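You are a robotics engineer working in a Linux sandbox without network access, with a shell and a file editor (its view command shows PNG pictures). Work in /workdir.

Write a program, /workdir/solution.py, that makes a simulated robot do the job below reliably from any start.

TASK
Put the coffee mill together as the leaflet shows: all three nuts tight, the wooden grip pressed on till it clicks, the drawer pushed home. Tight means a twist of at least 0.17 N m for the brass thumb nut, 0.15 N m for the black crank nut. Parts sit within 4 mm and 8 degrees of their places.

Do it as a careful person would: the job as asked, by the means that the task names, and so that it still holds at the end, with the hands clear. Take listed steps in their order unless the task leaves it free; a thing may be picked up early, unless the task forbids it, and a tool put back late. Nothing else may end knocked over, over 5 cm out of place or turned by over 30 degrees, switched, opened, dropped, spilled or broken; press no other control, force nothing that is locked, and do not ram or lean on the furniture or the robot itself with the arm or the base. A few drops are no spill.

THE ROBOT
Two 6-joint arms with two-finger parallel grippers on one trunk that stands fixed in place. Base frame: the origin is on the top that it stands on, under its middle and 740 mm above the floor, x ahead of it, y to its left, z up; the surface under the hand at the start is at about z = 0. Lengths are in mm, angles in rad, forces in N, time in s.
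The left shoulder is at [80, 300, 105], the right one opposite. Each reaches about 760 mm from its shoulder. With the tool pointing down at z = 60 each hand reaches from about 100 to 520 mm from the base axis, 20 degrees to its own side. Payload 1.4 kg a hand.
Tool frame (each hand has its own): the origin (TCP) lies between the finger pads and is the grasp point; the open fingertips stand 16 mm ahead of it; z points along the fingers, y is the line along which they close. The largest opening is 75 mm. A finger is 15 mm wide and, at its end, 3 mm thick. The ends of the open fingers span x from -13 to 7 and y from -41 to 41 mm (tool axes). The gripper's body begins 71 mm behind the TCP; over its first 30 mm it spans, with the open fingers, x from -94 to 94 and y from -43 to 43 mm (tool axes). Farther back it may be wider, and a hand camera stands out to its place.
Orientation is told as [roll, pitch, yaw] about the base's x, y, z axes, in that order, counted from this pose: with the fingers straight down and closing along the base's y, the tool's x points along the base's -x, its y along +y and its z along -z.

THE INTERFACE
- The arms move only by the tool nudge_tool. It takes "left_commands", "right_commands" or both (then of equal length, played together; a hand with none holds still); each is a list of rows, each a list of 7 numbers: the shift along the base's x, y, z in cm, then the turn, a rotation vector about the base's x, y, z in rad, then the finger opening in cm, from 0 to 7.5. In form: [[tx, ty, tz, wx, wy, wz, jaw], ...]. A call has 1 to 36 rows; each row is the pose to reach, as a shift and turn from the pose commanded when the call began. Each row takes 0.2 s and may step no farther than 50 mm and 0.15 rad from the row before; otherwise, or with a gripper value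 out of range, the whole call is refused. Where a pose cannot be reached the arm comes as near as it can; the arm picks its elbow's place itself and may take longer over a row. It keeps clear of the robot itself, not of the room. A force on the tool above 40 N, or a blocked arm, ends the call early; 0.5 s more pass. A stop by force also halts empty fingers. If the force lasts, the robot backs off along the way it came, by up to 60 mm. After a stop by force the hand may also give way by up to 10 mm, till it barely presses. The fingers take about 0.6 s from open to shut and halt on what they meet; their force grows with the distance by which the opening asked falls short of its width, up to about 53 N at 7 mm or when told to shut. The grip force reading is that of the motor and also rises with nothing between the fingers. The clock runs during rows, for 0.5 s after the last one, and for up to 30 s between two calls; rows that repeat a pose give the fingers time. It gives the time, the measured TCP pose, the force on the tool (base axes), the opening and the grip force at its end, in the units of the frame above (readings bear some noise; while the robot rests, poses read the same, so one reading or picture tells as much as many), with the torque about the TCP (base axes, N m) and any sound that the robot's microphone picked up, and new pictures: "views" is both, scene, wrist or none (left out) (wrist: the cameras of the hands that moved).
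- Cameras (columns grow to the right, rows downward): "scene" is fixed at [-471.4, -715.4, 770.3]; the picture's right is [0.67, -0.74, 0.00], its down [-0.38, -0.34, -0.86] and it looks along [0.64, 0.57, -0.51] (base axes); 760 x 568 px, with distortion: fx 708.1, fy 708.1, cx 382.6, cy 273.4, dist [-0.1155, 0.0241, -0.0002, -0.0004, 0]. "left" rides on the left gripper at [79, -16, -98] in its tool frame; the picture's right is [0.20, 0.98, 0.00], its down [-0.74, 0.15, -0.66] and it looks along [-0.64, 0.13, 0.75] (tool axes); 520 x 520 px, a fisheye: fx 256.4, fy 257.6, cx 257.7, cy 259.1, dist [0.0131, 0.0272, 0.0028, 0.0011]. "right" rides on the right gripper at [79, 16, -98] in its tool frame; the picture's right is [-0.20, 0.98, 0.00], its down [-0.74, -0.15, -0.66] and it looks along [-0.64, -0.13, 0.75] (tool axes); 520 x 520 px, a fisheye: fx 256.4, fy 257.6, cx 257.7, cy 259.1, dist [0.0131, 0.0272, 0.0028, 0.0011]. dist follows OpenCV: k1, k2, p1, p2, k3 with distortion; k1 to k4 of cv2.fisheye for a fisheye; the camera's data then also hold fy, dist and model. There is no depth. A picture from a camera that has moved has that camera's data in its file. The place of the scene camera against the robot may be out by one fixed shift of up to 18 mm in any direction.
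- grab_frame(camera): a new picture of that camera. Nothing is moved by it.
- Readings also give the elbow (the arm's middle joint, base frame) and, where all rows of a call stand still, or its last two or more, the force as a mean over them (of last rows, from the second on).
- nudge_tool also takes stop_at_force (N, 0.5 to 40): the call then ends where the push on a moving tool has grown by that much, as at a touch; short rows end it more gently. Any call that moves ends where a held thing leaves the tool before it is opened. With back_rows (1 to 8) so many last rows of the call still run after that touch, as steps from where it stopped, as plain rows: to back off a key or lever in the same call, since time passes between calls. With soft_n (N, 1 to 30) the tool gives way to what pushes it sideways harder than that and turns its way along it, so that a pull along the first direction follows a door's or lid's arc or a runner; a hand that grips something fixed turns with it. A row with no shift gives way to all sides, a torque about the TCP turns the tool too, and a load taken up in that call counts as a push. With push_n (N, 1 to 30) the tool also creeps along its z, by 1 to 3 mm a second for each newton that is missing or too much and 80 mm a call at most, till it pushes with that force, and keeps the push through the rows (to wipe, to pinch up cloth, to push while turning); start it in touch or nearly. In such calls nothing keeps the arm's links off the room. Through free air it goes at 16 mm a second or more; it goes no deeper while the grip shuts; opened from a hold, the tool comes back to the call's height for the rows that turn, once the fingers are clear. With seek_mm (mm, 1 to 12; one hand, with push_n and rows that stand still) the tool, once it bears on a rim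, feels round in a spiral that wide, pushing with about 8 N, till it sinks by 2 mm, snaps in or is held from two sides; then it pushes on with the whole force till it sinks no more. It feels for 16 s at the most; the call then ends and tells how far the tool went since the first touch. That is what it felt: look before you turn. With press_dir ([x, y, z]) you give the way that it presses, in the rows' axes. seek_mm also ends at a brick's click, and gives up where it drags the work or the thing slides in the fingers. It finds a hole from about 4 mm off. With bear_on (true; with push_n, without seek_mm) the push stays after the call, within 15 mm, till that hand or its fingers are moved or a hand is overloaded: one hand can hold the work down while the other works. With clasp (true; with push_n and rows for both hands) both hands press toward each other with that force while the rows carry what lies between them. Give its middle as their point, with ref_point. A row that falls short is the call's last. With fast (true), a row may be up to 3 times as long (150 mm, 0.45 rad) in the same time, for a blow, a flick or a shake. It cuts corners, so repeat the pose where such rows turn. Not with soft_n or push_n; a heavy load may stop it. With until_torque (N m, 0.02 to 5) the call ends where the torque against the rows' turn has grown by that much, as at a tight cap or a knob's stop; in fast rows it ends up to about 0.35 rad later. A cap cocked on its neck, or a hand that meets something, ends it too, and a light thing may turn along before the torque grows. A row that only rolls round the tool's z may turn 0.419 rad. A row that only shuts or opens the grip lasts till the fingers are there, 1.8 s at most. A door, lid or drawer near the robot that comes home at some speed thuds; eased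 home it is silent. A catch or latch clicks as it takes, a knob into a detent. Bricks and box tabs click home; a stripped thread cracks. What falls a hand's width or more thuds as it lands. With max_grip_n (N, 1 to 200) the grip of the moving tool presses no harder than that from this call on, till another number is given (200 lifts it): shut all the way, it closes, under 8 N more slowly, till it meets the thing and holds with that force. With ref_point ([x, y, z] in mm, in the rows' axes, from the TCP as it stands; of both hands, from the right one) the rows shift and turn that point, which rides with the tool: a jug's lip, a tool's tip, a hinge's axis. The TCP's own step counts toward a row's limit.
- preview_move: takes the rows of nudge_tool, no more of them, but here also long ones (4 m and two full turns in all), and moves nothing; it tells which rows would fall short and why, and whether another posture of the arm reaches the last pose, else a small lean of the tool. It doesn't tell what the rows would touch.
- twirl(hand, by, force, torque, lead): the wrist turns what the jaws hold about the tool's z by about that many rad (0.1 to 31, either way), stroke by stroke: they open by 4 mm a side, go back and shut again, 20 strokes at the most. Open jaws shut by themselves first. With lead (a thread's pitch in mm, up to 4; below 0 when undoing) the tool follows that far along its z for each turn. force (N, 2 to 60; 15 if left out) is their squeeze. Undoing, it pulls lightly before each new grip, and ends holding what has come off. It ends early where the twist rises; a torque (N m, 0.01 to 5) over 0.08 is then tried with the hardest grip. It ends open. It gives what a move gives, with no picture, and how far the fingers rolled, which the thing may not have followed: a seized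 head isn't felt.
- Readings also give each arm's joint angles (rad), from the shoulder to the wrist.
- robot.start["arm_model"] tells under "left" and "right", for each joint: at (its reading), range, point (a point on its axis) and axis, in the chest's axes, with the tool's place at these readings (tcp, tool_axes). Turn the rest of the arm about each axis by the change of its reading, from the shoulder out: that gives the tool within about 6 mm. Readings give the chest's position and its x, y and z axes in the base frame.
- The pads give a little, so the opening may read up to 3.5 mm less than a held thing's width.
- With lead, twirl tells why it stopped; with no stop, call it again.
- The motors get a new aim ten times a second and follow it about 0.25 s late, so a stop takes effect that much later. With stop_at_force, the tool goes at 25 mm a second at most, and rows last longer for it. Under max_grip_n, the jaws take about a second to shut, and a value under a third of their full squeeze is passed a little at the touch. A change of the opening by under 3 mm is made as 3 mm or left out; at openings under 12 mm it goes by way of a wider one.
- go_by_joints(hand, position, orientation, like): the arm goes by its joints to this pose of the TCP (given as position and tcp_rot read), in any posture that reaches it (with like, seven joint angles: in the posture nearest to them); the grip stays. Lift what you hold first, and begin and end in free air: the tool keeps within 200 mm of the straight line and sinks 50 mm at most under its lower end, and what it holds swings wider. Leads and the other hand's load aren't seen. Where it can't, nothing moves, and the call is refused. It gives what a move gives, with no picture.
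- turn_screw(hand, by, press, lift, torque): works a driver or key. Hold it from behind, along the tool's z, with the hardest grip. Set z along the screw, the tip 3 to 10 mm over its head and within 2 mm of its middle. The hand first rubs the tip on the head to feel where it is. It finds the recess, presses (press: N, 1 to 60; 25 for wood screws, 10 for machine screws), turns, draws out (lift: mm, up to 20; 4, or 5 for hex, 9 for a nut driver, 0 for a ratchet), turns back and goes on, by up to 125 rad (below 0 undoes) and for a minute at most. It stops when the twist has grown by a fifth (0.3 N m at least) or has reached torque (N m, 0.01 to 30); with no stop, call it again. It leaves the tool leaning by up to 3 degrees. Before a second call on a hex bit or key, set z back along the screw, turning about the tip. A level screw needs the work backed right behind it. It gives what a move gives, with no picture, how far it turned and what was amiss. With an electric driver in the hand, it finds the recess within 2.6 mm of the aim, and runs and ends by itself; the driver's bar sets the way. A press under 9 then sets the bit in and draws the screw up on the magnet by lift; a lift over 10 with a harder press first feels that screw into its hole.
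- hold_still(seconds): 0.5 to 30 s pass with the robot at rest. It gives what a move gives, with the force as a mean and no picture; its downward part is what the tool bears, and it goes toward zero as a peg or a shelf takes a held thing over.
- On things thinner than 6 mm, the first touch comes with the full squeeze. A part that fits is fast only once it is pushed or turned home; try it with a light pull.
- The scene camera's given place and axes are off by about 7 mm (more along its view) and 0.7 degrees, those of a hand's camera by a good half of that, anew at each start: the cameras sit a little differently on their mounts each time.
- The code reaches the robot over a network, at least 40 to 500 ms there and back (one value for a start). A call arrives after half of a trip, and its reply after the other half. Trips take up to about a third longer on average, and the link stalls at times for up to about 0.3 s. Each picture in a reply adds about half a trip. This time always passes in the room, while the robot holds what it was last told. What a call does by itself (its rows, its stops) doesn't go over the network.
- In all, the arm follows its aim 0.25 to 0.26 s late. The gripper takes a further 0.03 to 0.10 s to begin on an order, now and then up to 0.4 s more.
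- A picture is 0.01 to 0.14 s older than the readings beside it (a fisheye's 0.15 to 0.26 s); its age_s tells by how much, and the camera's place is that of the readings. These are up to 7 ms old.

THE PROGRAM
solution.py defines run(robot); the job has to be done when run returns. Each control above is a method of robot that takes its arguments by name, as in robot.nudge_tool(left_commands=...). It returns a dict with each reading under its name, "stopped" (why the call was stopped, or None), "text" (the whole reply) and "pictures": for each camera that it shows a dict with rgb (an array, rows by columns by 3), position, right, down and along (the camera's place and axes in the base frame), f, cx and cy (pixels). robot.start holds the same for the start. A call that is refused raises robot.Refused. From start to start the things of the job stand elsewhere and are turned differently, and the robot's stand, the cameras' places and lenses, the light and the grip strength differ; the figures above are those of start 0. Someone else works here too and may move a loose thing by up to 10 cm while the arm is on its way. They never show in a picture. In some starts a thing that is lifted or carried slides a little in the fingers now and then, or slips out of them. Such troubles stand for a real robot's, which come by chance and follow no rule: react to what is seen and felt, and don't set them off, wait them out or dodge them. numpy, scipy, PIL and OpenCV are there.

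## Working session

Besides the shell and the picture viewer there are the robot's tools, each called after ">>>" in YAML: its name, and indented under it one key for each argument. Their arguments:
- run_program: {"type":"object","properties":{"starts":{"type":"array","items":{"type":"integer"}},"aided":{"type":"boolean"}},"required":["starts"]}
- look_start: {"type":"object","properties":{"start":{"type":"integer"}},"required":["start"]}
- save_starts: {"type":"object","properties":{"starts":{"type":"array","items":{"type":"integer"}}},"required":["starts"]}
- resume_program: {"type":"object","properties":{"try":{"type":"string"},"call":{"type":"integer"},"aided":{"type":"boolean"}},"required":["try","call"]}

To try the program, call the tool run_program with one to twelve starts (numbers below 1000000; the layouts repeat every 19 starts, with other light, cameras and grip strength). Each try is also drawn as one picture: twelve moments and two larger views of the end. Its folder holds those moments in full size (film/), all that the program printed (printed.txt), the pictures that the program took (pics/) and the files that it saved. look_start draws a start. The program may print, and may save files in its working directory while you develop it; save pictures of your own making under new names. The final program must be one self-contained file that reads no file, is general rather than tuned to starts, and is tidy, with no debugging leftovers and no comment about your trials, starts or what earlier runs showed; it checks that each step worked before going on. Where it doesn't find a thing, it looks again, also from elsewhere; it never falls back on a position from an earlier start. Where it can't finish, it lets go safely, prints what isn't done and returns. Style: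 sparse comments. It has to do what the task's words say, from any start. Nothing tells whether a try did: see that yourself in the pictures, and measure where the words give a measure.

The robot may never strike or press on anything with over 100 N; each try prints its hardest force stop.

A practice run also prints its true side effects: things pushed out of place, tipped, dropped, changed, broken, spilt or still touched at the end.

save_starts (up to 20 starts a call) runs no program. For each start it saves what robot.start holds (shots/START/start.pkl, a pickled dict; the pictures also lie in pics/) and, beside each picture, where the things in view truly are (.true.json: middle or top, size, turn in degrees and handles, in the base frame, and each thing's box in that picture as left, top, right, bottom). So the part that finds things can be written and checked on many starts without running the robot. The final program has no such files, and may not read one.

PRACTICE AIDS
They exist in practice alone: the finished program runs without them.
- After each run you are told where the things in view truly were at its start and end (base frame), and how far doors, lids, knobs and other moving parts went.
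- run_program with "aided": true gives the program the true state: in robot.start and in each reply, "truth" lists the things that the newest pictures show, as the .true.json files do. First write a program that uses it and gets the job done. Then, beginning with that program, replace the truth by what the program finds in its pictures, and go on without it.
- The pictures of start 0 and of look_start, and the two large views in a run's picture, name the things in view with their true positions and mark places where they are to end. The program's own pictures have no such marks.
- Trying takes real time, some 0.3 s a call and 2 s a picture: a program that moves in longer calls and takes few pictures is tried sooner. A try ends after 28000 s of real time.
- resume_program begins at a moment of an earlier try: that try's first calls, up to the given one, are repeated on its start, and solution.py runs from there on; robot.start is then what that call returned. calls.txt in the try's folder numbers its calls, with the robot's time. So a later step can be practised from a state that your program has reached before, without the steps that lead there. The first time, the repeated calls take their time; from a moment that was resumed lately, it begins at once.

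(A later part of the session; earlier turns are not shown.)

```bash
cd /workdir/dev; ./lg 039_start33 130 45 125 | grep -v checkpoint | sed 's/ *\[\(-\?[0-9.]*\) \(-\?[0-9.]*\) \(-\?[0-9.]*\)\] \[(\[/ F\3 [/'; for s in 23 24 28; do ./lg 039_start$s 130 | awk '/===== 2/{p=1} /===== 3/{p=0} p' | grep -B1 -E "HELD|check sp" | grep -v "^--"; done; sed -n 1,39p parts.py
```

```text
[45] check ring 0.50 [-0.72 0.19 0.51] 0.32 [([258 75 92] [84 100] -76 0)]
[45] ===== 2 spindle
[47] locate spindle [(0.42 2.30 0) (0.41 2.20 0) (0.42 2.20 0)]
[47] plan spindle left 0.72 20.18 20 [-1.81 0. 71.6 ]
[51] gripped spindle 9 9.80 [ 0.06 0.81 -1.46][ 0. 0.2 -0.3]
[51] in hand [ 0.7 -0.49 -2.49][ 0.2 0.2 -0.6] 0.22
[53] at mill 0.58
[54] watch right [-100.57 -191.58 1.31] [ 0.5 -0.53 -0.69]
[56] at [ 0.14 -0.09 44.35] 1.11 F0.90 [259 75 163] [107 219] -167 1)]
[58] at [ 5.6 -5.31 39.16] 7.57 F0.40 [260 74 154] [98 209] -167 1)]
[58] HELD UP
[61] at [ 2.16 0.27 42.58] 0.30 F-2.90 [260 76 158] [101 216] -166 7)]
[63] at [-0.29 2.61 45.18] 1.08 F-4 [259 76 159] [102 216] -166 7)]
[65] at [-1.73 0.85 41.98] 1.82 F0.50 [258 74 156] [98 213] -166 6)]
[67] at [-0.29 -0.52 39.08] 0.31 F0.40 [258 74 154] [97 211] -166 5)]
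[69] at [ 1.47 -2.88 33.47] 2.17 F1 [259 74 150] [93 206] -166 5)]
[69] HELD UP
[72] at [ 1.96 -1.48 43.76] 0.13 F-3.50 [259 74 161] [103 218] -166 7)]
[74] at [-0.94 2.64 45.13] 0.89 F1.40 [258 76 159] [102 217] -165 7)]
[76] at [ 0.94 0.5 41.98] 0.60 F-0.70 [260 75 156] [99 213] -165 6)]
[78] at [ 0.98 0.32 33.94] 0.88 F1.10 [260 75 148] [91 206] -165 6)]
[80] at [ 0.69 1.6 15.76] 0.81 F-0.60 [260 75 130] [72 187] -165 7)]
[82] at [-0.3 -0.66 12.77] 0.46 F0.40 [258 74 127] [69 184] -165 7)]
[84] at [-1.01 -1.1 13.43] 0.23 F-1.80 [258 74 128] [70 185] -165 7)]
[86] at [ 0.67 0.2 11.79] 0.38 F-0.40 [259 75 126] [68 183] -165 7)]
[88] at [ 1.3 -0.31 11.96] 0.98 F3.40 [260 75 125] [68 183] -165 7)]
[91] at [ 3.3 -2.13 12.7 ] 4.45 F-0.70 [260 74 125] [68 183] -165 7)]
[91] HELD UP
[94] at [ 0.22 0.11 13.86] 0.93 F-2.70 [260 74 127] [69 185] -165 11)]
[97] at [ 0.39 -0.43 11.82] 1.21 F0 [260 74 125] [67 183] -165 10)]
[97] HELD UP
[100] at [ 0.05 0.74 14.08] 1.19 F0.40 [260 74 128] [70 186] -165 10)]
[102] at [ 0.68 0.12 14. ] 0.16 F0.80 [260 75 128] [70 185] -165 9)]
[104] at [-2.28 3.18 7.96] 4.22 F14.20 [260 75 125] [68 183] -166 8)]
[104] HELD UP
[107] at [-1.54 2.73 14.47] 2.63 F-0.10 [259 76 133] [77 189] -165 1)]
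[109] at [-1.85 1.94 14.31] 0.42 F0 [256 76 132] [76 188] -165 2)]
[111] at [-1.54 -0.02 12.6 ] 0.59 F0.60 [256 75 130] [74 187] -165 2)]
[113] at [-0.36 -0.34 11.26] 0.30 F-1.80 [258 75 129] [73 185] -165 2)]
[115] at [-1.52 0.83 9.88] 0.20 F-0.70 [257 76 128] [72 184] -165 1)]
[117] at [-1.53 1.28 6.88] 1.33 F0.20 [256 76 125] [69 180] -165 1)]
[119] at [ 0.06 0.54 -0.26] 1.29 F1.10 [257 75 118] [62 173] -165 1)]
[122] check spindle 0.41 [-0.2 -0.2 -0.7] 1.48 [([259 75 118] [62 173] -165 0)]
[122] ===== 3 hopper
[124] locate hopper [(0.49 5.80 9) (0.49 5.70 9) (0.49 5.70 9) (0.49 5.70 9)]
[124] plan hopper left 2.02 24.39 30 [ 1.54 -1.54 50.36]
[77] at [-2.84 0.42 6.51] 4.72 [-3.20 2.30 -0.10] [([332 134 125] [68 182] -139 9)]
[77] HELD UP
[92] at [ 2.33 -0.65 -3.03] 2.89 [2.90 -1.50 5.40] [([330 137 118] [61 174] -139 2)]
[95] check spindle 0.43 [ 0.37 -0.16 -1.89] 2.93 [([332 137 118] [62 173] -139 0)]
[67] at [-2.99 1.07 37.16] 0.73 [2.30 -1.20 0.30] [([315 116 155] [98 212] -139 6)]
[67] HELD UP
[86] at [-0.3 -0.16 -1.29] 4.33 [-0.70 0.40 4.50] [([315 117 117] [60 174] -138 5)]
[89] check spindle 0.52 [ 0.01 0.28 -0.34] 3.09 [([314 117 117] [60 174] -138 6)]
[71] at [-4.11 4.97 35.1 ] 5.29 [0.90 -1.70 0.20] [([208 121 154] [98 210] 160 2)]
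[71] HELD UP
[76] at [ 5.85 -5.72 34.68] 10.32 [2.20 -1.50 -0.20] [([207 120 151] [95 208] 161 6)]
[76] HELD UP
[99] at [ 1.41 -1.22 -3.79] 1.31 [2.20 -2 0.50] [([207 122 118] [62 174] 162 2)]
[102] check spindle 0.46 [ 0.05 -0.06 -1.5 ] 2.13 [([209 121 118] [62 173] 162 0)]
def loft(*sections):
    corners = [[(x, y, z) for x in (far, near) for y in (inner, outer)] for z, far, near, inner, outer in sections]
    return Shape(*(Hull(a + b) for a, b in zip(corners, corners[1:])))


def stepped(bore, neck, step, radius, height):
    return Shape(Lathe([(bore, 0), (neck, 0), (neck, step), (radius, step), (radius, height), (bore, height)]))


FINGER = loft((13.5, -2.05, 7.87, -0.59, 2.27), (10.8, -7.0, 6.96, -0.43, 3.37), (-11.85, -29.2, 6.96, 0.89, 7.38),
              (-54.1, -66.1, 6.96, 3.36, 24.9), (-62.0, -74.1, 6.96, 3.82, 24.9))
STUDS = [vec(47, 47, 0), vec(-47, -47, 0)]
TOP = 83.9
BOARD = 8.0

SHAPES = dict(
    board=Shape(box(-120, 120, -100, 100, 0, BOARD)),
    leaflet=Shape(Hull([(x, y + d, z) for x in (-210, 210) for y, z in ((-96.5, 0), (37, 265)) for d in (0, 3)]),
                  box(-210, 210, -95, 96.5, 0, 2)),
    dish=Shape(Lathe([(0, 0), (18, 0), (26, 20), (23.5, 20), (17, 4), (0, 4)]),
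               Lathe([(17.5 * np.sin(a), 22 - 17.5 * np.cos(a)) for a in np.linspace(0, np.pi, 13)])),
    body=Shape(
        box(-66.7, 66.7, -66.7, 66.7, 0, 11.9), box(-57.2, -29.2, -57.2, 57.2, 11, 73.4),
        box(29.2, 57.2, -57.2, 57.2, 11, 73.4), box(-56, 56, -56.6, 56.6, 50.6, 73.4), box(-56, 56, 49, 56.6, 11, 72),
        box(-64.9, 64.9, -64.9, 64.9, 72.4, TOP), tube(23.1, 25.7, TOP, 87.6), tube(15.2, 15.25, TOP, TOP + 0.05),
        *(tube(0, 2.85, TOP - 1, 96, s) for s in STUDS)),
    ring=Shape(Lathe([(14.6, 0), (21.7, 0), (21.7, 16), (18.3, 16)])),
    spindle=Shape(
        Lathe([(0, 0), (3, 0), (3, 15), (13.5, 15), (13.5, 26.5), (5.4, 42.2), (4.9, 42.2), (4.9, 88.3), (0, 88.3)]),
        box(-3.25, 3.25, -3.25, 3.25, 87.3, 98.5), tube(0, 2.9, 97.5, 110.2)),
    cup=Shape(tube(14.8, 17.9, BOARD, 33)),
    hopper=Shape(
        Lathe([(26.8, 0), (29.75, 0), (29.75, 16.8), (24.15, 21.7), (29.2, 34.8), (30.4, 52.1), (27.65, 52.1),
               (26.7, 34.8), (18.3, 21.7), (26.8, 15.8)]), tube(8.35, 11.8, 46, 50.1),
        *(s for g in (-1, 1) for s in (box(g * 28, g * 60.5, -8.8, 8.8, 0.6, 4.7), box(g * 11, g * 28.6, -2.8, 2.8, 46, 49.3),
                                       tube(3.6, 10.9, 0.6, 4.7, (g * 66.5, 0, 0))))),
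    nut=stepped(3.1, 7.15, 7.1, 12.2, 18.5),
    bush=stepped(5.1, 7.95, 8.65, 11.95, 16.5),
    cover=Shape(Lathe([(12.8, 0), (30.4, 0), (30.4, 3.25), (17.7, 3.25), (17.7, 12.6), (12.8, 12.6)])),
```

```bash
cd /workdir/dev; sed -n 1,150p find.py
```

```text
# Colour against the table's as (light, red, blue): the mean, then the lower triangle of its spread.
MATERIALS = dict(
    table=(-0.06, 0.00, 0.00, 0.25, 0.000, 0.030, 0.003, 0.010, 0.020),
    board=(0.27, 0.325, -0.08, 0.19, -0.014, 0.020, 0.024, -0.014, 0.025),
    beech=(-0.27, 0.44, -0.22, 0.30, -0.037, 0.036, 0.058, -0.058, 0.056),
    maple=(0.09, 0.41, -0.23, 0.20, -0.014, 0.020, 0.035, -0.020, 0.028),
    walnut=(-0.50, 0.53, -0.11, 0.27, -0.021, 0.040, 0.062, -0.047, 0.041),
    copper=(-0.85, 0.82, -0.58, 0.46, -0.153, 0.093, 0.141, -0.059, 0.139),
    brass=(-0.13, 0.43, -0.74, 0.36, -0.075, 0.041, 0.230, -0.115, 0.114),
    black=(-0.80, 0.22, 0.15, 0.28, -0.005, 0.028, 0.012, -0.017, 0.032),
    steel=(-0.30, 0.26, 0.04, 0.33, -0.028, 0.045, 0.061, -0.070, 0.039),
    white=(0.36, 0.22, 0.12, 0.29, -0.011, 0.024, 0.020, -0.015, 0.024))

# Materials, the tilts at which it can rest, and its symmetry about z (degrees).
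LOOKS = dict(
    body=(['walnut'], [0], 90), leaflet=(['white'], [0], 360), dish=(['black', 'white'], [0], 0),
    hopper=(['copper'], [0], 180), drawer=(['beech', 'maple', 'walnut'], [0], 360), cover=(['black'], [0, 180], 0),
    spindle=(['steel', 'black', 'white'], [0], 0), ring=(['steel', 'black', 'white'], [0, 180, 22], 0), crank=(['steel', 'white'], [0], 360),
    nut=(['brass'], [0, 180, 90, 54], 0), washer=(['brass'], [0], 0), cap=(['black'], [0, 180, 96, 60], 0),
    bush=(['white'], [0, 180, 90, 63], 0), grip=(['maple'], [0, 78, 54], 0))

Found = namedtuple('Found', 'pose merit edge colour')


def material_map(view, names):
    if view.materials is None:
        c = view.colour[:368].transpose(2, 0, 1)
        odds = []
        for light, red, blue, a, b, d, e, f, g in MATERIALS.values():
            u = (c[2] - light) / a
            v = (c[0] - red - b * u) / d
            w = (c[1] - blue - e * u - f * v) / g
            odds.append(np.float32(1 / (a * d * g)) / (1 + (u * u + v * v + w * w) / 5) ** 4)
        view.materials = dict(zip(MATERIALS, (odds / (sum(odds) + 0.5)).astype(np.float16)))
    return sum(view.materials[name].astype(np.float32) for name in names)


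def share(views, names, P):
    """How much of these materials the views see at the points; what the mill hides is left out."""
    total, weight = np.zeros((2, *P.shape[:-1]))
    for view in views:
        L = apply(inv(view.C), P)
        uv, far = view.lens.project(L), np.linalg.norm(L, axis=-1)
        w = view.sees(uv, far) * (200 / far) ** 3
        total += w * sample(material_map(view, names), uv)
        weight += w if 'walnut' in names else w * (1 - 0.8 * sample(material_map(view, ['walnut']), uv))
    return total / (weight + 0.02)


@lru_cache(None)
def probes(name):
    """Points within the thing, and points just beside it."""
    shape = SHAPES[name]
    gap = 3 + shape.radius / 20
    P = np.random.default_rng(1).uniform(shape.low - 2 * gap, np.minimum(shape.high, [300, 300, 110]) + 2 * gap, (60000, 3))
    off = Obstacles(BULK[name]).distances(P).min(0)
    within = shape.inside(P) & (P[:, 2] < 110)
    return P[within][:90], P[(off > gap) & (off < 2 * gap)][:130]


def rests(name):
    """The ways it can lie on a level top, its middle above the origin."""
    shape, (_, tilts, period) = SHAPES[name], LOOKS[name]
    for tilt in tilts:
        span = period if tilt in (0, 180) else 360
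        for yaw in np.arange(0, max(span, 1), np.clip(420 / shape.radius, 4, 24)):
            R = rz(np.radians(yaw)) @ ry(np.radians(tilt))
            yield (tilt, yaw // 90), pose(R, [*-(R @ shape.middle)[:2], -(shape.corners @ R[2]).min()])


def best_views(views, point, count):
    near = [(np.linalg.norm(point - v.C[:3, 3]), k) for k, v in enumerate(views)]
    return [views[k] for far, k in sorted(near) if views[k].sees(views[k].pixels(point), far - 10)
            and not any(shape.hides(apply(inv(views[k].C @ U), [point]), inv(U)[:3, 3])[0] for shape, U in views[k].screens)][:count]


def refine(name, T, views, prior, reaches=(5, 3, 2)):
    shape = SHAPES[name]
    about, inward = apply(T, shape.middle), [inv(view.C) for view in views]
    f = fit([(view, shape) for view in views], lambda x: [Ci @ moved(T, x, about) for Ci in inward], prior, reaches=reaches)
    T = moved(T, f.x, about)
    within, beside = (apply(T, P) for P in probes(name))
    colour = share(views, LOOKS[name][0], within).mean() - 0.5 * share(views, LOOKS[name][0], beside).mean()
    edge = (f.score * f.seen).sum() / (f.seen.sum() + 10)
    odd = np.sum((f.x / prior)[2:5] ** 2)
    return Found(T, (edge - 0.2) * np.sqrt(f.seen.sum()) * np.sqrt(max(colour, 0.01)) * np.exp(-odd / 60), edge, colour)


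def columns(low, high, step):
    return np.stack(np.meshgrid(np.arange(low[0], high[0], step), np.arange(low[1], high[1], step), [0.0], indexing='ij'), -1)[:, :, 0]


def hot_spots(name, views, world, low, high, count):
    """Places where the thing's colour fills its footprint but not the surroundings."""
    radius, (within, beside) = SHAPES[name].radius, probes(name)
    cell = max(radius / 14, 4)
    grid = columns(low, high, cell)
    grid[..., 2] = world.support(grid) + within[:, 2].mean()
    colour, heat = share(views, LOOKS[name][0], grid).astype(np.float32), 0
    bins = (np.arange(-int(radius / cell) - 4, int(radius / cell) + 6) - 0.5) * cell
    for _, T in rests(name):
        inner, outer = (np.histogram2d(*apply(T, P)[:, :2].T, bins)[0] for P in (within, beside))
        outer *= inner == 0
        kernel = cv2.GaussianBlur(inner / inner.sum() - outer / outer.sum(), (3, 3), 0.5)
        heat = np.maximum(heat, cv2.filter2D(colour, -1, kernel, borderType=cv2.BORDER_REPLICATE))
    heat *= world.taken(name).distances(grid.reshape(-1, 3)).min(0).reshape(heat.shape) > within[:, :2].std(0).min()
    spots, least = [], 0.2 * heat.max()
    while len(spots) < count and heat.max() > least:
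        spots.append(grid.reshape(-1, 3)[heat.argmax()])
        heat[np.linalg.norm((grid - spots[-1])[..., :2], axis=2) < 0.8 * radius] = 0
    return spots


def guesses_at(name, views, world, centre):
    """Resting poses near a spot, rated by colour: the best of each tilt and heading."""
    shape, (within, beside) = SHAPES[name], probes(name)
    cell = float(np.clip(shape.radius / 14, 2.5, 10))
    play = int(shape.radius * 0.3 / cell + 3)
    half, rise = play + int((1.1 * shape.radius + 7) / cell + 1), max(cell, 4)
    floor = columns(centre - half * cell, centre + (half + 0.5) * cell, cell)
    heights = np.arange(0, min(shape.high[2], 110) + 30, rise)
    volume = share(views, LOOKS[name][0], floor[:, :, None] + heights[:, None] * UP)
    at = np.argwhere(np.ones((2 * play + 1,) * 2)) + half - play
    ground, best = world.support(floor[at[:, 0], at[:, 1]]), {}
    for group, T in rests(name):
        score = 0
        for P, sign in ((apply(T, within), 1), (apply(T, beside), -0.8)):
            P = P[P[:, 2] > 0]
            i = np.clip(at[:, None] + np.rint(P[:, :2] / cell).astype(int), 0, 2 * half)
            k = np.minimum(np.rint((ground[:, None] + P[:, 2]) / rise).astype(int), len(heights) - 1)
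            score = score + sign * volume[i[..., 0], i[..., 1], k].mean(1)
        k = score.argmax()
        if score[k] > best.get(group, (-1,))[0]:
            best[group] = score[k], shifted(T, floor[tuple(at[k])] + ground[k] * UP)
    return sorted(best.values(), key=lambda guess: -guess[0] - 0.25 * (abs(guess[1][2, 2]) > 0.99))


def search(name, views, world, low, high, hints=(), spots=10):
    """The poses between two corners on the table at which the thing may lie, best first."""
    shape, found = SHAPES[name], []

    def tried(T, near):
        close = np.linalg.norm(near[0].C[:3, 3] - T[:3, 3]) < 14 * shape.radius
        reaches = (13, 9, 6, 4, 2) if close and shape.radius > 20 else (9, 6, 4, 2) if close else (6, 4, 2)
        f = refine(name, T, near[:5], world.leeway(name, T), reaches)
        if np.mean(world.taken(name).distances(apply(f.pose, probes(name)[0])).min(0) < -1) > 0.15:
            return 0
        found.append(f)
        return f.edge
```

```bash
cd /workdir/dev; wc -l *.py | tail -50; cat modules.txt; cat kin.py arm.py
```

```text
   112 kin.py
    21 m1.py
     6 m2.py
    19 m3.py
    21 m4.py
    34 m5.py
    18 mont.py
    44 off.py
   132 parts.py
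   172 plan.py
    16 plot.py
    52 shp.py
   147 solids.py
   289 survey.py
    10 t1.py
     6 t10.py
     6 t10b.py
    10 t11.py
     9 t12.py
    15 t13.py
    25 t14.py
     7 t15.py
    16 t16.py
     9 t17.py
    10 t18.py
     7 t19.py
    28 t2.py
    17 t20.py
    10 t21.py
    33 t22.py
    10 t23.py
    13 t24.py
    14 t25.py
    52 t3.py
    13 t4.py
    13 t5.py
    20 t6.py
    22 t7.py
     9 t8.py
    22 t9.py
    36 tools.py
   157 view.py
    53 wb.py
    22 wb2.py
    71 world.py
     4 x1.py
     6 x2.py
    20 x3.py
    22 x4.py
  3487 total
kin cam solids view parts arm calib find world plan survey handle job
import numpy as np
import cv2
from collections import namedtuple
from functools import lru_cache
from numpy.linalg import inv
from scipy.spatial import ConvexHull
from scipy.spatial.transform import Rotation

UP = np.array([0.0, 0.0, 1.0])
DOWN = np.diag([-1.0, 1.0, -1.0])
WRIST_TO_TCP = np.array([44.0, 0.0, 166.3])
Q_LOW = np.array([-2.5, -1.5, 0.06, -1.53, -1.5, -2.05])
Q_HIGH = np.array([2.5, 2.03, 3.0, 1.53, 1.5, 2.05])


def vec(*a):
    return np.array(a, float)


def unit(v):
    return v / np.linalg.norm(v)


def rot(w):
    return cv2.Rodrigues(np.asarray(w, float))[0]


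def rotvec(R):
    return Rotation.from_matrix(R).as_rotvec()


def rx(a):
    c, s = np.cos(a), np.sin(a)
    return np.array([[1, 0, 0], [0, c, -s], [0, s, c]])


def ry(a):
    c, s = np.cos(a), np.sin(a)
    return np.array([[c, 0, s], [0, 1, 0], [-s, 0, c]])


def rz(a):
    c, s = np.cos(a), np.sin(a)
    return np.array([[c, -s, 0], [s, c, 0], [0, 0, 1]])


def wrap(a, period=2 * np.pi):
    return (a + period / 2) % period - period / 2


def pose(R=np.eye(3), p=(0, 0, 0)):
    T = np.eye(4)
    T[:3, :3], T[:3, 3] = R, p
    return T


def apply(T, pts):
    return np.asarray(pts, float) @ T[:3, :3].T + T[:3, 3]


def heading_of(T):
    return np.arctan2(T[1, 0], T[0, 0])


def shoulder(side):
    return vec(60, 300 if side == 'left' else -300, 105)


def forward(side, q):
    A = rz(q[0])
    elbow = shoulder(side) + A @ (vec(20, 0, 0) + ry(q[1]) @ vec(0, 0, 264))
    pitch = elbow + A @ ry(q[1] + q[2]) @ vec(-60, 0, 245)
    B = A @ ry(q[1] + q[2] + q[3])
    R = B @ rx(q[4]) @ rz(q[5])
    return pose(R, pitch + 74 * B[:, 2] + R @ WRIST_TO_TCP)


def inverse(side, T):
    R = T[:3, :3]
    w = T[:3, 3] - R @ WRIST_TO_TCP - shoulder(side)
    q1 = np.arctan2(w[1], w[0])
    L = rz(-q1) @ R
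    q5 = -np.arcsin(np.clip(L[1, 2], -1, 1))
    s = np.arctan2(L[0, 2], L[2, 2]) % (2 * np.pi)
    q6 = np.arctan2(L[1, 0], L[1, 1])
    r, z = np.hypot(w[0], w[1]) - 20 - 74 * np.sin(s), w[2] - 74 * np.cos(s)
    a, b = 264.0, np.hypot(60, 245)
    c = (r * r + z * z - a * a - b * b) / (2 * a * b)
    if abs(c) > 0.995:
        return None
    bend = np.arccos(c)
    q2 = np.arctan2(r, z) - np.arctan2(b * np.sin(bend), a + b * c)
    q3 = bend + np.arctan2(60, 245)
    return vec(q1, q2, q3, s - q2 - q3, q5, q6)


def margin(q):
    return -9.0 if q is None else min((q - Q_LOW).min(), (Q_HIGH - q).min())


def hand_frame(yaw, tilt=0.0, roll=0.0):
    return rz(yaw) @ ry(-tilt) @ DOWN @ rz(roll)


def read_pose(r, side):
    return pose(Rotation.from_euler('xyz', r[side + '_tcp_rot']).as_matrix() @ DOWN, r[side + '_position'])


def read_joints(r, side):
    a = r[side + '_joint angles']
    s = -1 if side == 'left' else 1
    return vec(s * a[0], a[1], a[3], a[4], s * (a[5] - np.pi / 2), s * a[6])
class Trouble(Exception):
    """A step did not go as planned."""


def finger_balls():
    z = vec(16, 11, -12, -54, -71)
    far, inner, outer = vec(-2, -7, -29, -66, -94), vec(0, 0, 1, 3.5, 4), vec(3, 3.5, 7.5, 25, 25)
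    balls = []
    for h in (14.3, 9.5, 4, -2, -9, -17, -26, -36, -47, -59, -68):
        x0, y0, y1 = (np.interp(-h, -z, a) for a in (far, inner, outer))
        r = (y1 - y0) / 2
        for x in np.linspace(x0 + r, 7 - r * 0.8, int((7 - x0) / (r + 4)) + 1):
            balls.append((x, y0 + r, h, r))
    return np.array(balls)


FINGER_BALLS = finger_balls()
PALM_BALLS = np.array([(x, y, -84, 16) for x in (-72, -44, -14, -4) for y in (-48, -24, 0, 24, 48)]
                      + [(-44, 0, z, 35) for z in (-110, -140, -170)] + [(-80, 0, -112, 24)])
BASES = Obstacles(block(22, 98, y - 102, y + 102, 0, 62) for y in (-300, 300))
JOINT_PLAY = vec(2, 3, 3, 9, 8, 10) / 1000
JOINT_STIFFNESS = vec(200, 200, 220, 11, 10, 10)
CALIBRATION_SPREAD = np.r_[0.01, 0.01, [0.045] * 4, 14, 4, 7, [0.008] * 3, 0.003, 0.007, 0.01, 0.015, [1.0] * 3, [0.005] * 3]


def carry(T, balls):
    return np.c_[apply(T, balls[:, :3]), balls[:, 3]]


def hand_balls(gap, palm=PALM_BALLS):
    one = FINGER_BALLS + [0, gap / 2, 0, 0]
    return np.vstack([one, one * [1, -1, 1, 1], palm])


def skeleton(side, q):
    """Points on the joints' axes and the axes, from the base out."""
    A, foot = rz(q[0]), shoulder(side)
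    hub = foot + 20 * A[:, 0]
    elbow = hub + A @ ry(q[1]) @ vec(0, 0, 264)
    pitch = elbow + A @ ry(q[1] + q[2]) @ vec(-60, 0, 245)
    B = A @ ry(q[1] + q[2] + q[3])
    return np.array([foot, hub, elbow, pitch, pitch + 74 * B[:, 2]]), np.array([UP, A[:, 1], A[:, 1], A[:, 1], B[:, 0]])


def weight_torques(side, q):
    points, axes = skeleton(side, q)
    masses = vec(1.3, 1.0, 0.45, 1.1)
    middles = np.vstack([(points[1:4] + points[2:5]) / 2, apply(forward(side, q), (-38, 0, -120))])
    moments = np.cumsum((masses[:, None] * middles)[::-1], 0)[::-1] - np.cumsum(masses[::-1])[::-1, None] * points[1:]
    return 9.81e-3 * (moments[:, 0] * axes[1:, 1] - moments[:, 1] * axes[1:, 0])


def give(side, q, force):
    """How far the commands must lead the soft joints for the tool to push with a force."""
    points, axes = skeleton(side, q)
    T = forward(side, q)
    arms = T[:3, 3] - np.vstack([points, points[4]])
    return np.cross(np.vstack([axes, T[:3, 2]]), arms) @ force / 1000 / JOINT_STIFFNESS


def real_pose(side, q, theta, torques=None):
    """Where the tool really is at these readings: joint offsets, base error, sag and tool error."""
    q = q + theta[:6]
    q[1:5] += theta[12:16] * (weight_torques(side, q - theta[:6]) if torques is None else torques)
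    return moved(forward(side, q) @ pose(rot(theta[19:22]), theta[16:19]), theta[6:12], shoulder(side))


def apart(A, B):
    return np.linalg.norm(A[:3, 3] - B[:3, 3]), np.linalg.norm(rotvec(A[:3, :3] @ B[:3, :3].T))


def shifted(T, d):
    return pose(T[:3, :3], T[:3, 3] + d)


def change(A, B):
    return np.r_[B[:3, 3] - A[:3, 3], rotvec(B[:3, :3] @ A[:3, :3].T)]


class Arm:
    """One arm. All moves are made as changes from where the tool is read to be."""

    def __init__(self, robot, side, readings):
        self.robot, self.side, self.readings = robot, side, readings
        self.theta = np.zeros(len(CALIBRATION_SPREAD))
        pictures = readings['pictures']
        #D pictures = pictures if side in pictures else {side: dict(right=(1, 0, 0), down=(0, 1, 0), along=(0, 0, 1), position=(0, 0, 0))}
        self.mount = inv(read_pose(readings, side)) @ camera_pose(pictures[side])
        self.table = np.log([102, 125, 106])
        self.drift, self.lead, self.jaw = np.eye(4), np.zeros(6), 75.0
        self.held, self.grasp, self.width = None, np.eye(4), 0.0
        self.reply, self.fresh, self.sounds, self.lost, self.barred = readings, False, [], {}, []
        eye = vec(79, 16 if side == 'right' else -16, -98)
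        self.palm = np.vstack([PALM_BALLS, [(*(eye + [4, 0, -8]), 24), (45, eye[1] * 0.7, -120, 12), (15, eye[1] * 0.4, -125, 12)]])

    def get(self, name):
        return self.readings[f'{self.side}_{name}']

    @property
    def q(self):
        q = inverse(self.side, read_pose(self.readings, self.side))
        return read_joints(self.readings, self.side) if q is None else q

    @property
    def base(self):
        return moved(np.eye(4), self.theta[6:12], shoulder(self.side))

    @property
    def tool(self):
        return self.real(self.q)

    @property
    def part(self):
        return self.tool @ inv(self.grasp)

    @property
    def gap(self):
        return self.get('finger_gap')

    def real(self, q):
        return self.drift @ real_pose(self.side, q, self.theta)

    def solve(self, T):
        """Joint readings at which the tool really is at T, or None."""
        th = self.theta
        q = inverse(self.side, inv(self.drift @ self.base) @ T @ inv(pose(rot(th[19:22]), th[16:19])))
        if q is None:
            return None
        q = q - th[:6]
        q[1:5] -= th[12:16] * weight_torques(self.side, q)
        return q

    def link_balls(self, q):
        p = skeleton(self.side, q)[0]
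        return np.c_[np.vstack([np.linspace(p[2], p[3], 6), p[4:]]), [52, 42, 36, 34, 36, 42, 42]]

    def body_clearance(self, q, balls, obstacles):
        """How far the links keep from the obstacles, and balls that ride with the hand from the robot itself."""
        p, hand = skeleton(self.side, q)[0], carry(forward(self.side, q), balls)
        spine = np.vstack([np.linspace(p[0] - [0, 0, 90], p[0], 4), np.linspace(p[1], p[2], 8)[:-2]])
        own = np.linalg.norm(hand[:, None, :3] - spine, axis=2) - hand[:, 3:] - np.r_[[44] * 5, [34] * 5]
        return min(own.min(), BASES.clearance(hand), obstacles.clearance(self.link_balls(q)))

    def clearance(self, q, obstacles):
        balls = hand_balls(self.gap if self.held else self.jaw, self.palm)
        if self.held:
            balls = np.vstack([balls, carry(inv(self.grasp), load_balls(kind(self.held)))])
        return min(obstacles.clearance(carry(self.real(q), balls)), self.body_clearance(q, balls, obstacles))

    def bulk(self, q, gap):
        """The arm as an obstacle for the other one."""
        p, hand = skeleton(self.side, q)[0], carry(self.real(q), hand_balls(gap, self.palm)) + [0, 0, 0, 6]
        balls = np.vstack([np.c_[np.linspace(p[1], p[2], 6), [44] * 6], self.link_balls(q), hand])
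        return [post(r, z - r, z + r, x, y) for x, y, z, r in balls] + [post(55, 0, 150, *p[0, :2])]

    def play(self, changes, look=False, **options):
        """Runs changes of the commanded pose as rows. Returns why it stopped early, or None."""
        before, self.fresh = np.zeros(6), False
        for first in range(0, len(changes), 36):
            rows = [[*map(float, (x[:3] - before[:3]) / 10), *map(float, rotvec(rot(x[3:]) @ rot(-before[3:]))), float(self.jaw / 10)]
                    for x in changes[first:first + 36]]
            views = 'wrist' if look and first + 36 >= len(changes) else 'none'
            reply = self.robot.nudge_tool(**{self.side + '_commands': rows}, views=views, **options)
            self.readings.update(reply)
            self.reply = reply
            self.sounds.append(reply.get('heard') or '')
            if self.held and self.gap < self.width * 0.6:
                name, self.lost[self.held], self.held = self.held, self.part, None
                raise Trouble(f'the {LABELS[kind(name)]} slipped out of the fingers')
            if "robot's body" in reply['text']:
                self.barred.append(self.q)
            if reply['stopped'] or any('out of reach' in key for key in reply):
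                return reply['stopped'] or 'out of reach'
            before = changes[first + len(rows) - 1]
        self.fresh = look
        return None

    def follow(self, path, look=False, push=None, **options):
        """Runs through joint readings, taking up each joint's play where it turns round.

        A path that ends in touch comes with the force to push with."""
        if min(map(margin, path), default=0) < -0.04:
            raise Trouble(f'the {self.side} arm cannot reach there')
        q, lead = self.q, self.lead
        #D q0 = q
        orders = [q + lead]
        for goal in [step for a, b in zip([q, *path], path) for step in self.between(a, b, 38, 0.12)]:
            lead, q = np.clip(lead + 8 * (goal - q), -JOINT_PLAY, JOINT_PLAY), goal
            orders.append(q + lead + (0 if push is None else give(self.side, q, push)))
        start = forward(self.side, orders[0])
        changes = [change(start, forward(self.side, q)) for a, b in zip(orders, orders[1:]) for q in self.between(a, b, 47, 0.145)]
        stop = self.play(changes + changes[-1:] * look, look, **options)
        slack = orders[-1] - self.q
        #D _moves.append((_calls[0], self.side, np.array([q0, *path]), np.array(orders), self.q, self.lead, push, stop, options, self.held))
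        self.lead = np.zeros(6) if stop else np.clip(slack, -JOINT_PLAY, JOINT_PLAY) if push is None else slack
        return stop

    def trace(self, poses, **options):
        return self.follow([self.solve(T) for T in poses], **options)

    def slide(self, T, stride=10.0, **options):
        """Moves straight to T. Returns why it stopped early, or None."""
        start = self.tool
        x = change(start, T)
        n = int(max(np.linalg.norm(x[:3]) / stride, np.linalg.norm(x[3:]) * 120 / min(stride, 14))) + 1
        return self.trace([moved(start, x * k / n) for k in range(1, n + 1)], **options)

    def line(self, T, stride=10.0, look=False):
        stop = self.slide(T, stride, look=look, stop_at_force=22)
        if stop:
            raise Trouble(f'the {self.side} hand was stopped: {stop}')

    def settle(self, T, near=0.8, tries=3):
        for _ in range(tries):
            far, angle = apart(self.tool, T)
            if far > near or angle > 0.03:
                self.line(T)

    def swing(self, centre, angle, sink=0.0, step=0.11, **options):
        """Turns the hand about the upright through a point."""
        start, n = self.tool, int(abs(angle) / step) + 1
        return self.trace([moved(start, vec(0, 0, -sink, 0, 0, angle) * k / n, centre) for k in range(1, n + 1)], **options)

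    def stay(self, look=False, **options):
        return self.play([np.zeros(6)] * 2, look, **options)

    def hold(self, name, grasp):
        self.held, self.grasp, self.width = name, grasp, self.gap

    def bear(self, force, **options):
        """Builds up a push on what the tool touches, or takes it off."""
        return self.follow([self.q] * 2, push=force, **options)

    def release(self, room):
        if (np.abs(self.lead) > 1.5 * JOINT_PLAY).any():
            self.bear(None)
        self.held = None
        self.set_jaw(min(self.gap + 2 * room, 75))

    def set_jaw(self, opening, force=None, look=False):
        self.jaw = opening
        self.stay(look, **({'max_grip_n': force} if force else {}))

    def between(self, q0, q1, stride=35.0, swing=0.115):
        n = 1
        while True:
            path = np.linspace(q0, q1, n + 1)
            poses = [forward(self.side, q) for q in path]
            worst = max(max(d / stride, a / swing) for d, a in map(apart, poses, poses[1:]))
            if worst <= 1:
                return list(path[1:])
            n = max(n + 1, int(n * worst))

    def route(self, goal, obstacles, room=14.0):
        """Joint waypoints to the goal that keep clear, or None."""
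        start = self.q
        ends = [min(room, self.clearance(q, obstacles) - 1.5) for q in (start, goal)]
        places = [self.real(q)[:3, 3] for q in (start, goal)]

        def free(a, b):
            n = int(np.abs(b - a) @ [22, 22, 18, 14, 12, 8]) + 2
            for u in sorted(np.linspace(0, 1, n), key=lambda u: abs(u - 0.5)):
                q = a + (b - a) * u
                p = forward(self.side, q)[:3, 3]
                need = min(room, *(e + max(np.linalg.norm(p - c) - 25, 0) / 6 for e, c in zip(ends, places)))
                if self.clearance(q, obstacles) < need:
                    return False
            return True

        def raised(q, up):
            T = shifted(self.real(q), UP * up)
            for tilt in np.arange(0, 0.9, 0.1):
                high = self.solve(pose(rot(-tilt * rz(q[0])[:, 1]) @ T[:3, :3], T[:3, 3]))
                if margin(high) > 0:
                    return high
            return q

        if free(start, goal):
            return [goal]
        for up0, up1 in ((40, 40), (90, 40), (40, 90), (90, 90), (150, 60), (60, 150), (150, 150), (220, 220)):
            a, b = raised(start, up0), raised(goal, up1)
            if free(start, a) and free(b, goal) and free(a, b):
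                return [a, b, goal]
        random = np.random.default_rng(0)
        trees = [[[start]], [[goal]]]
        for k in range(300):
            mine, other = trees[k % 2], trees[1 - k % 2]
            base = mine[random.integers(len(mine))]
            q = raised(base[-1], random.uniform(0, 90)) + random.normal(size=6) * random.choice([0.03, 0.1, 0.3])
            if margin(q) > 0 and free(base[-1], q):
                mine.append(base + [q])
                near = min(other, key=lambda branch: np.abs(branch[-1] - q).sum())
                if free(q, near[-1]):
                    way = mine[-1] + near[::-1]
                    return (way if k % 2 == 0 else way[::-1])[1:]
        return None

    def travel(self, goal, obstacles, look=False):
        way = self.route(goal, obstacles) if margin(goal) > -0.04 else None
        if way is None:
            raise Trouble(f'there is no free way for the {self.side} arm')
        path = [self.q]
        for q in way:
            path += self.between(path[-1], q)
        stop = self.follow(path[1:-1] + self.between(path[-2], goal, 12, 0.06), look)
        if stop:
            raise Trouble(f'the {self.side} arm was stopped on its way: {stop}')

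    def snap(self):
        if not (self.fresh and self.side in self.readings['pictures']):
            self.stay(look=True)
        self.fresh = False
        return self.view()

    def view(self):
        view = View(self.readings['pictures'][self.side], self.tool @ self.mount)
        view.arm, view.q, view.gap = self, self.q, self.gap
        return view

    def prepare(self, view):
        view.C = self.real(view.q) @ self.mount
        view.mask_hand(self.mount, view.gap)
        self.table = view.balance(self.table)
        return view

    def picture(self):
        return self.prepare(self.snap())
```

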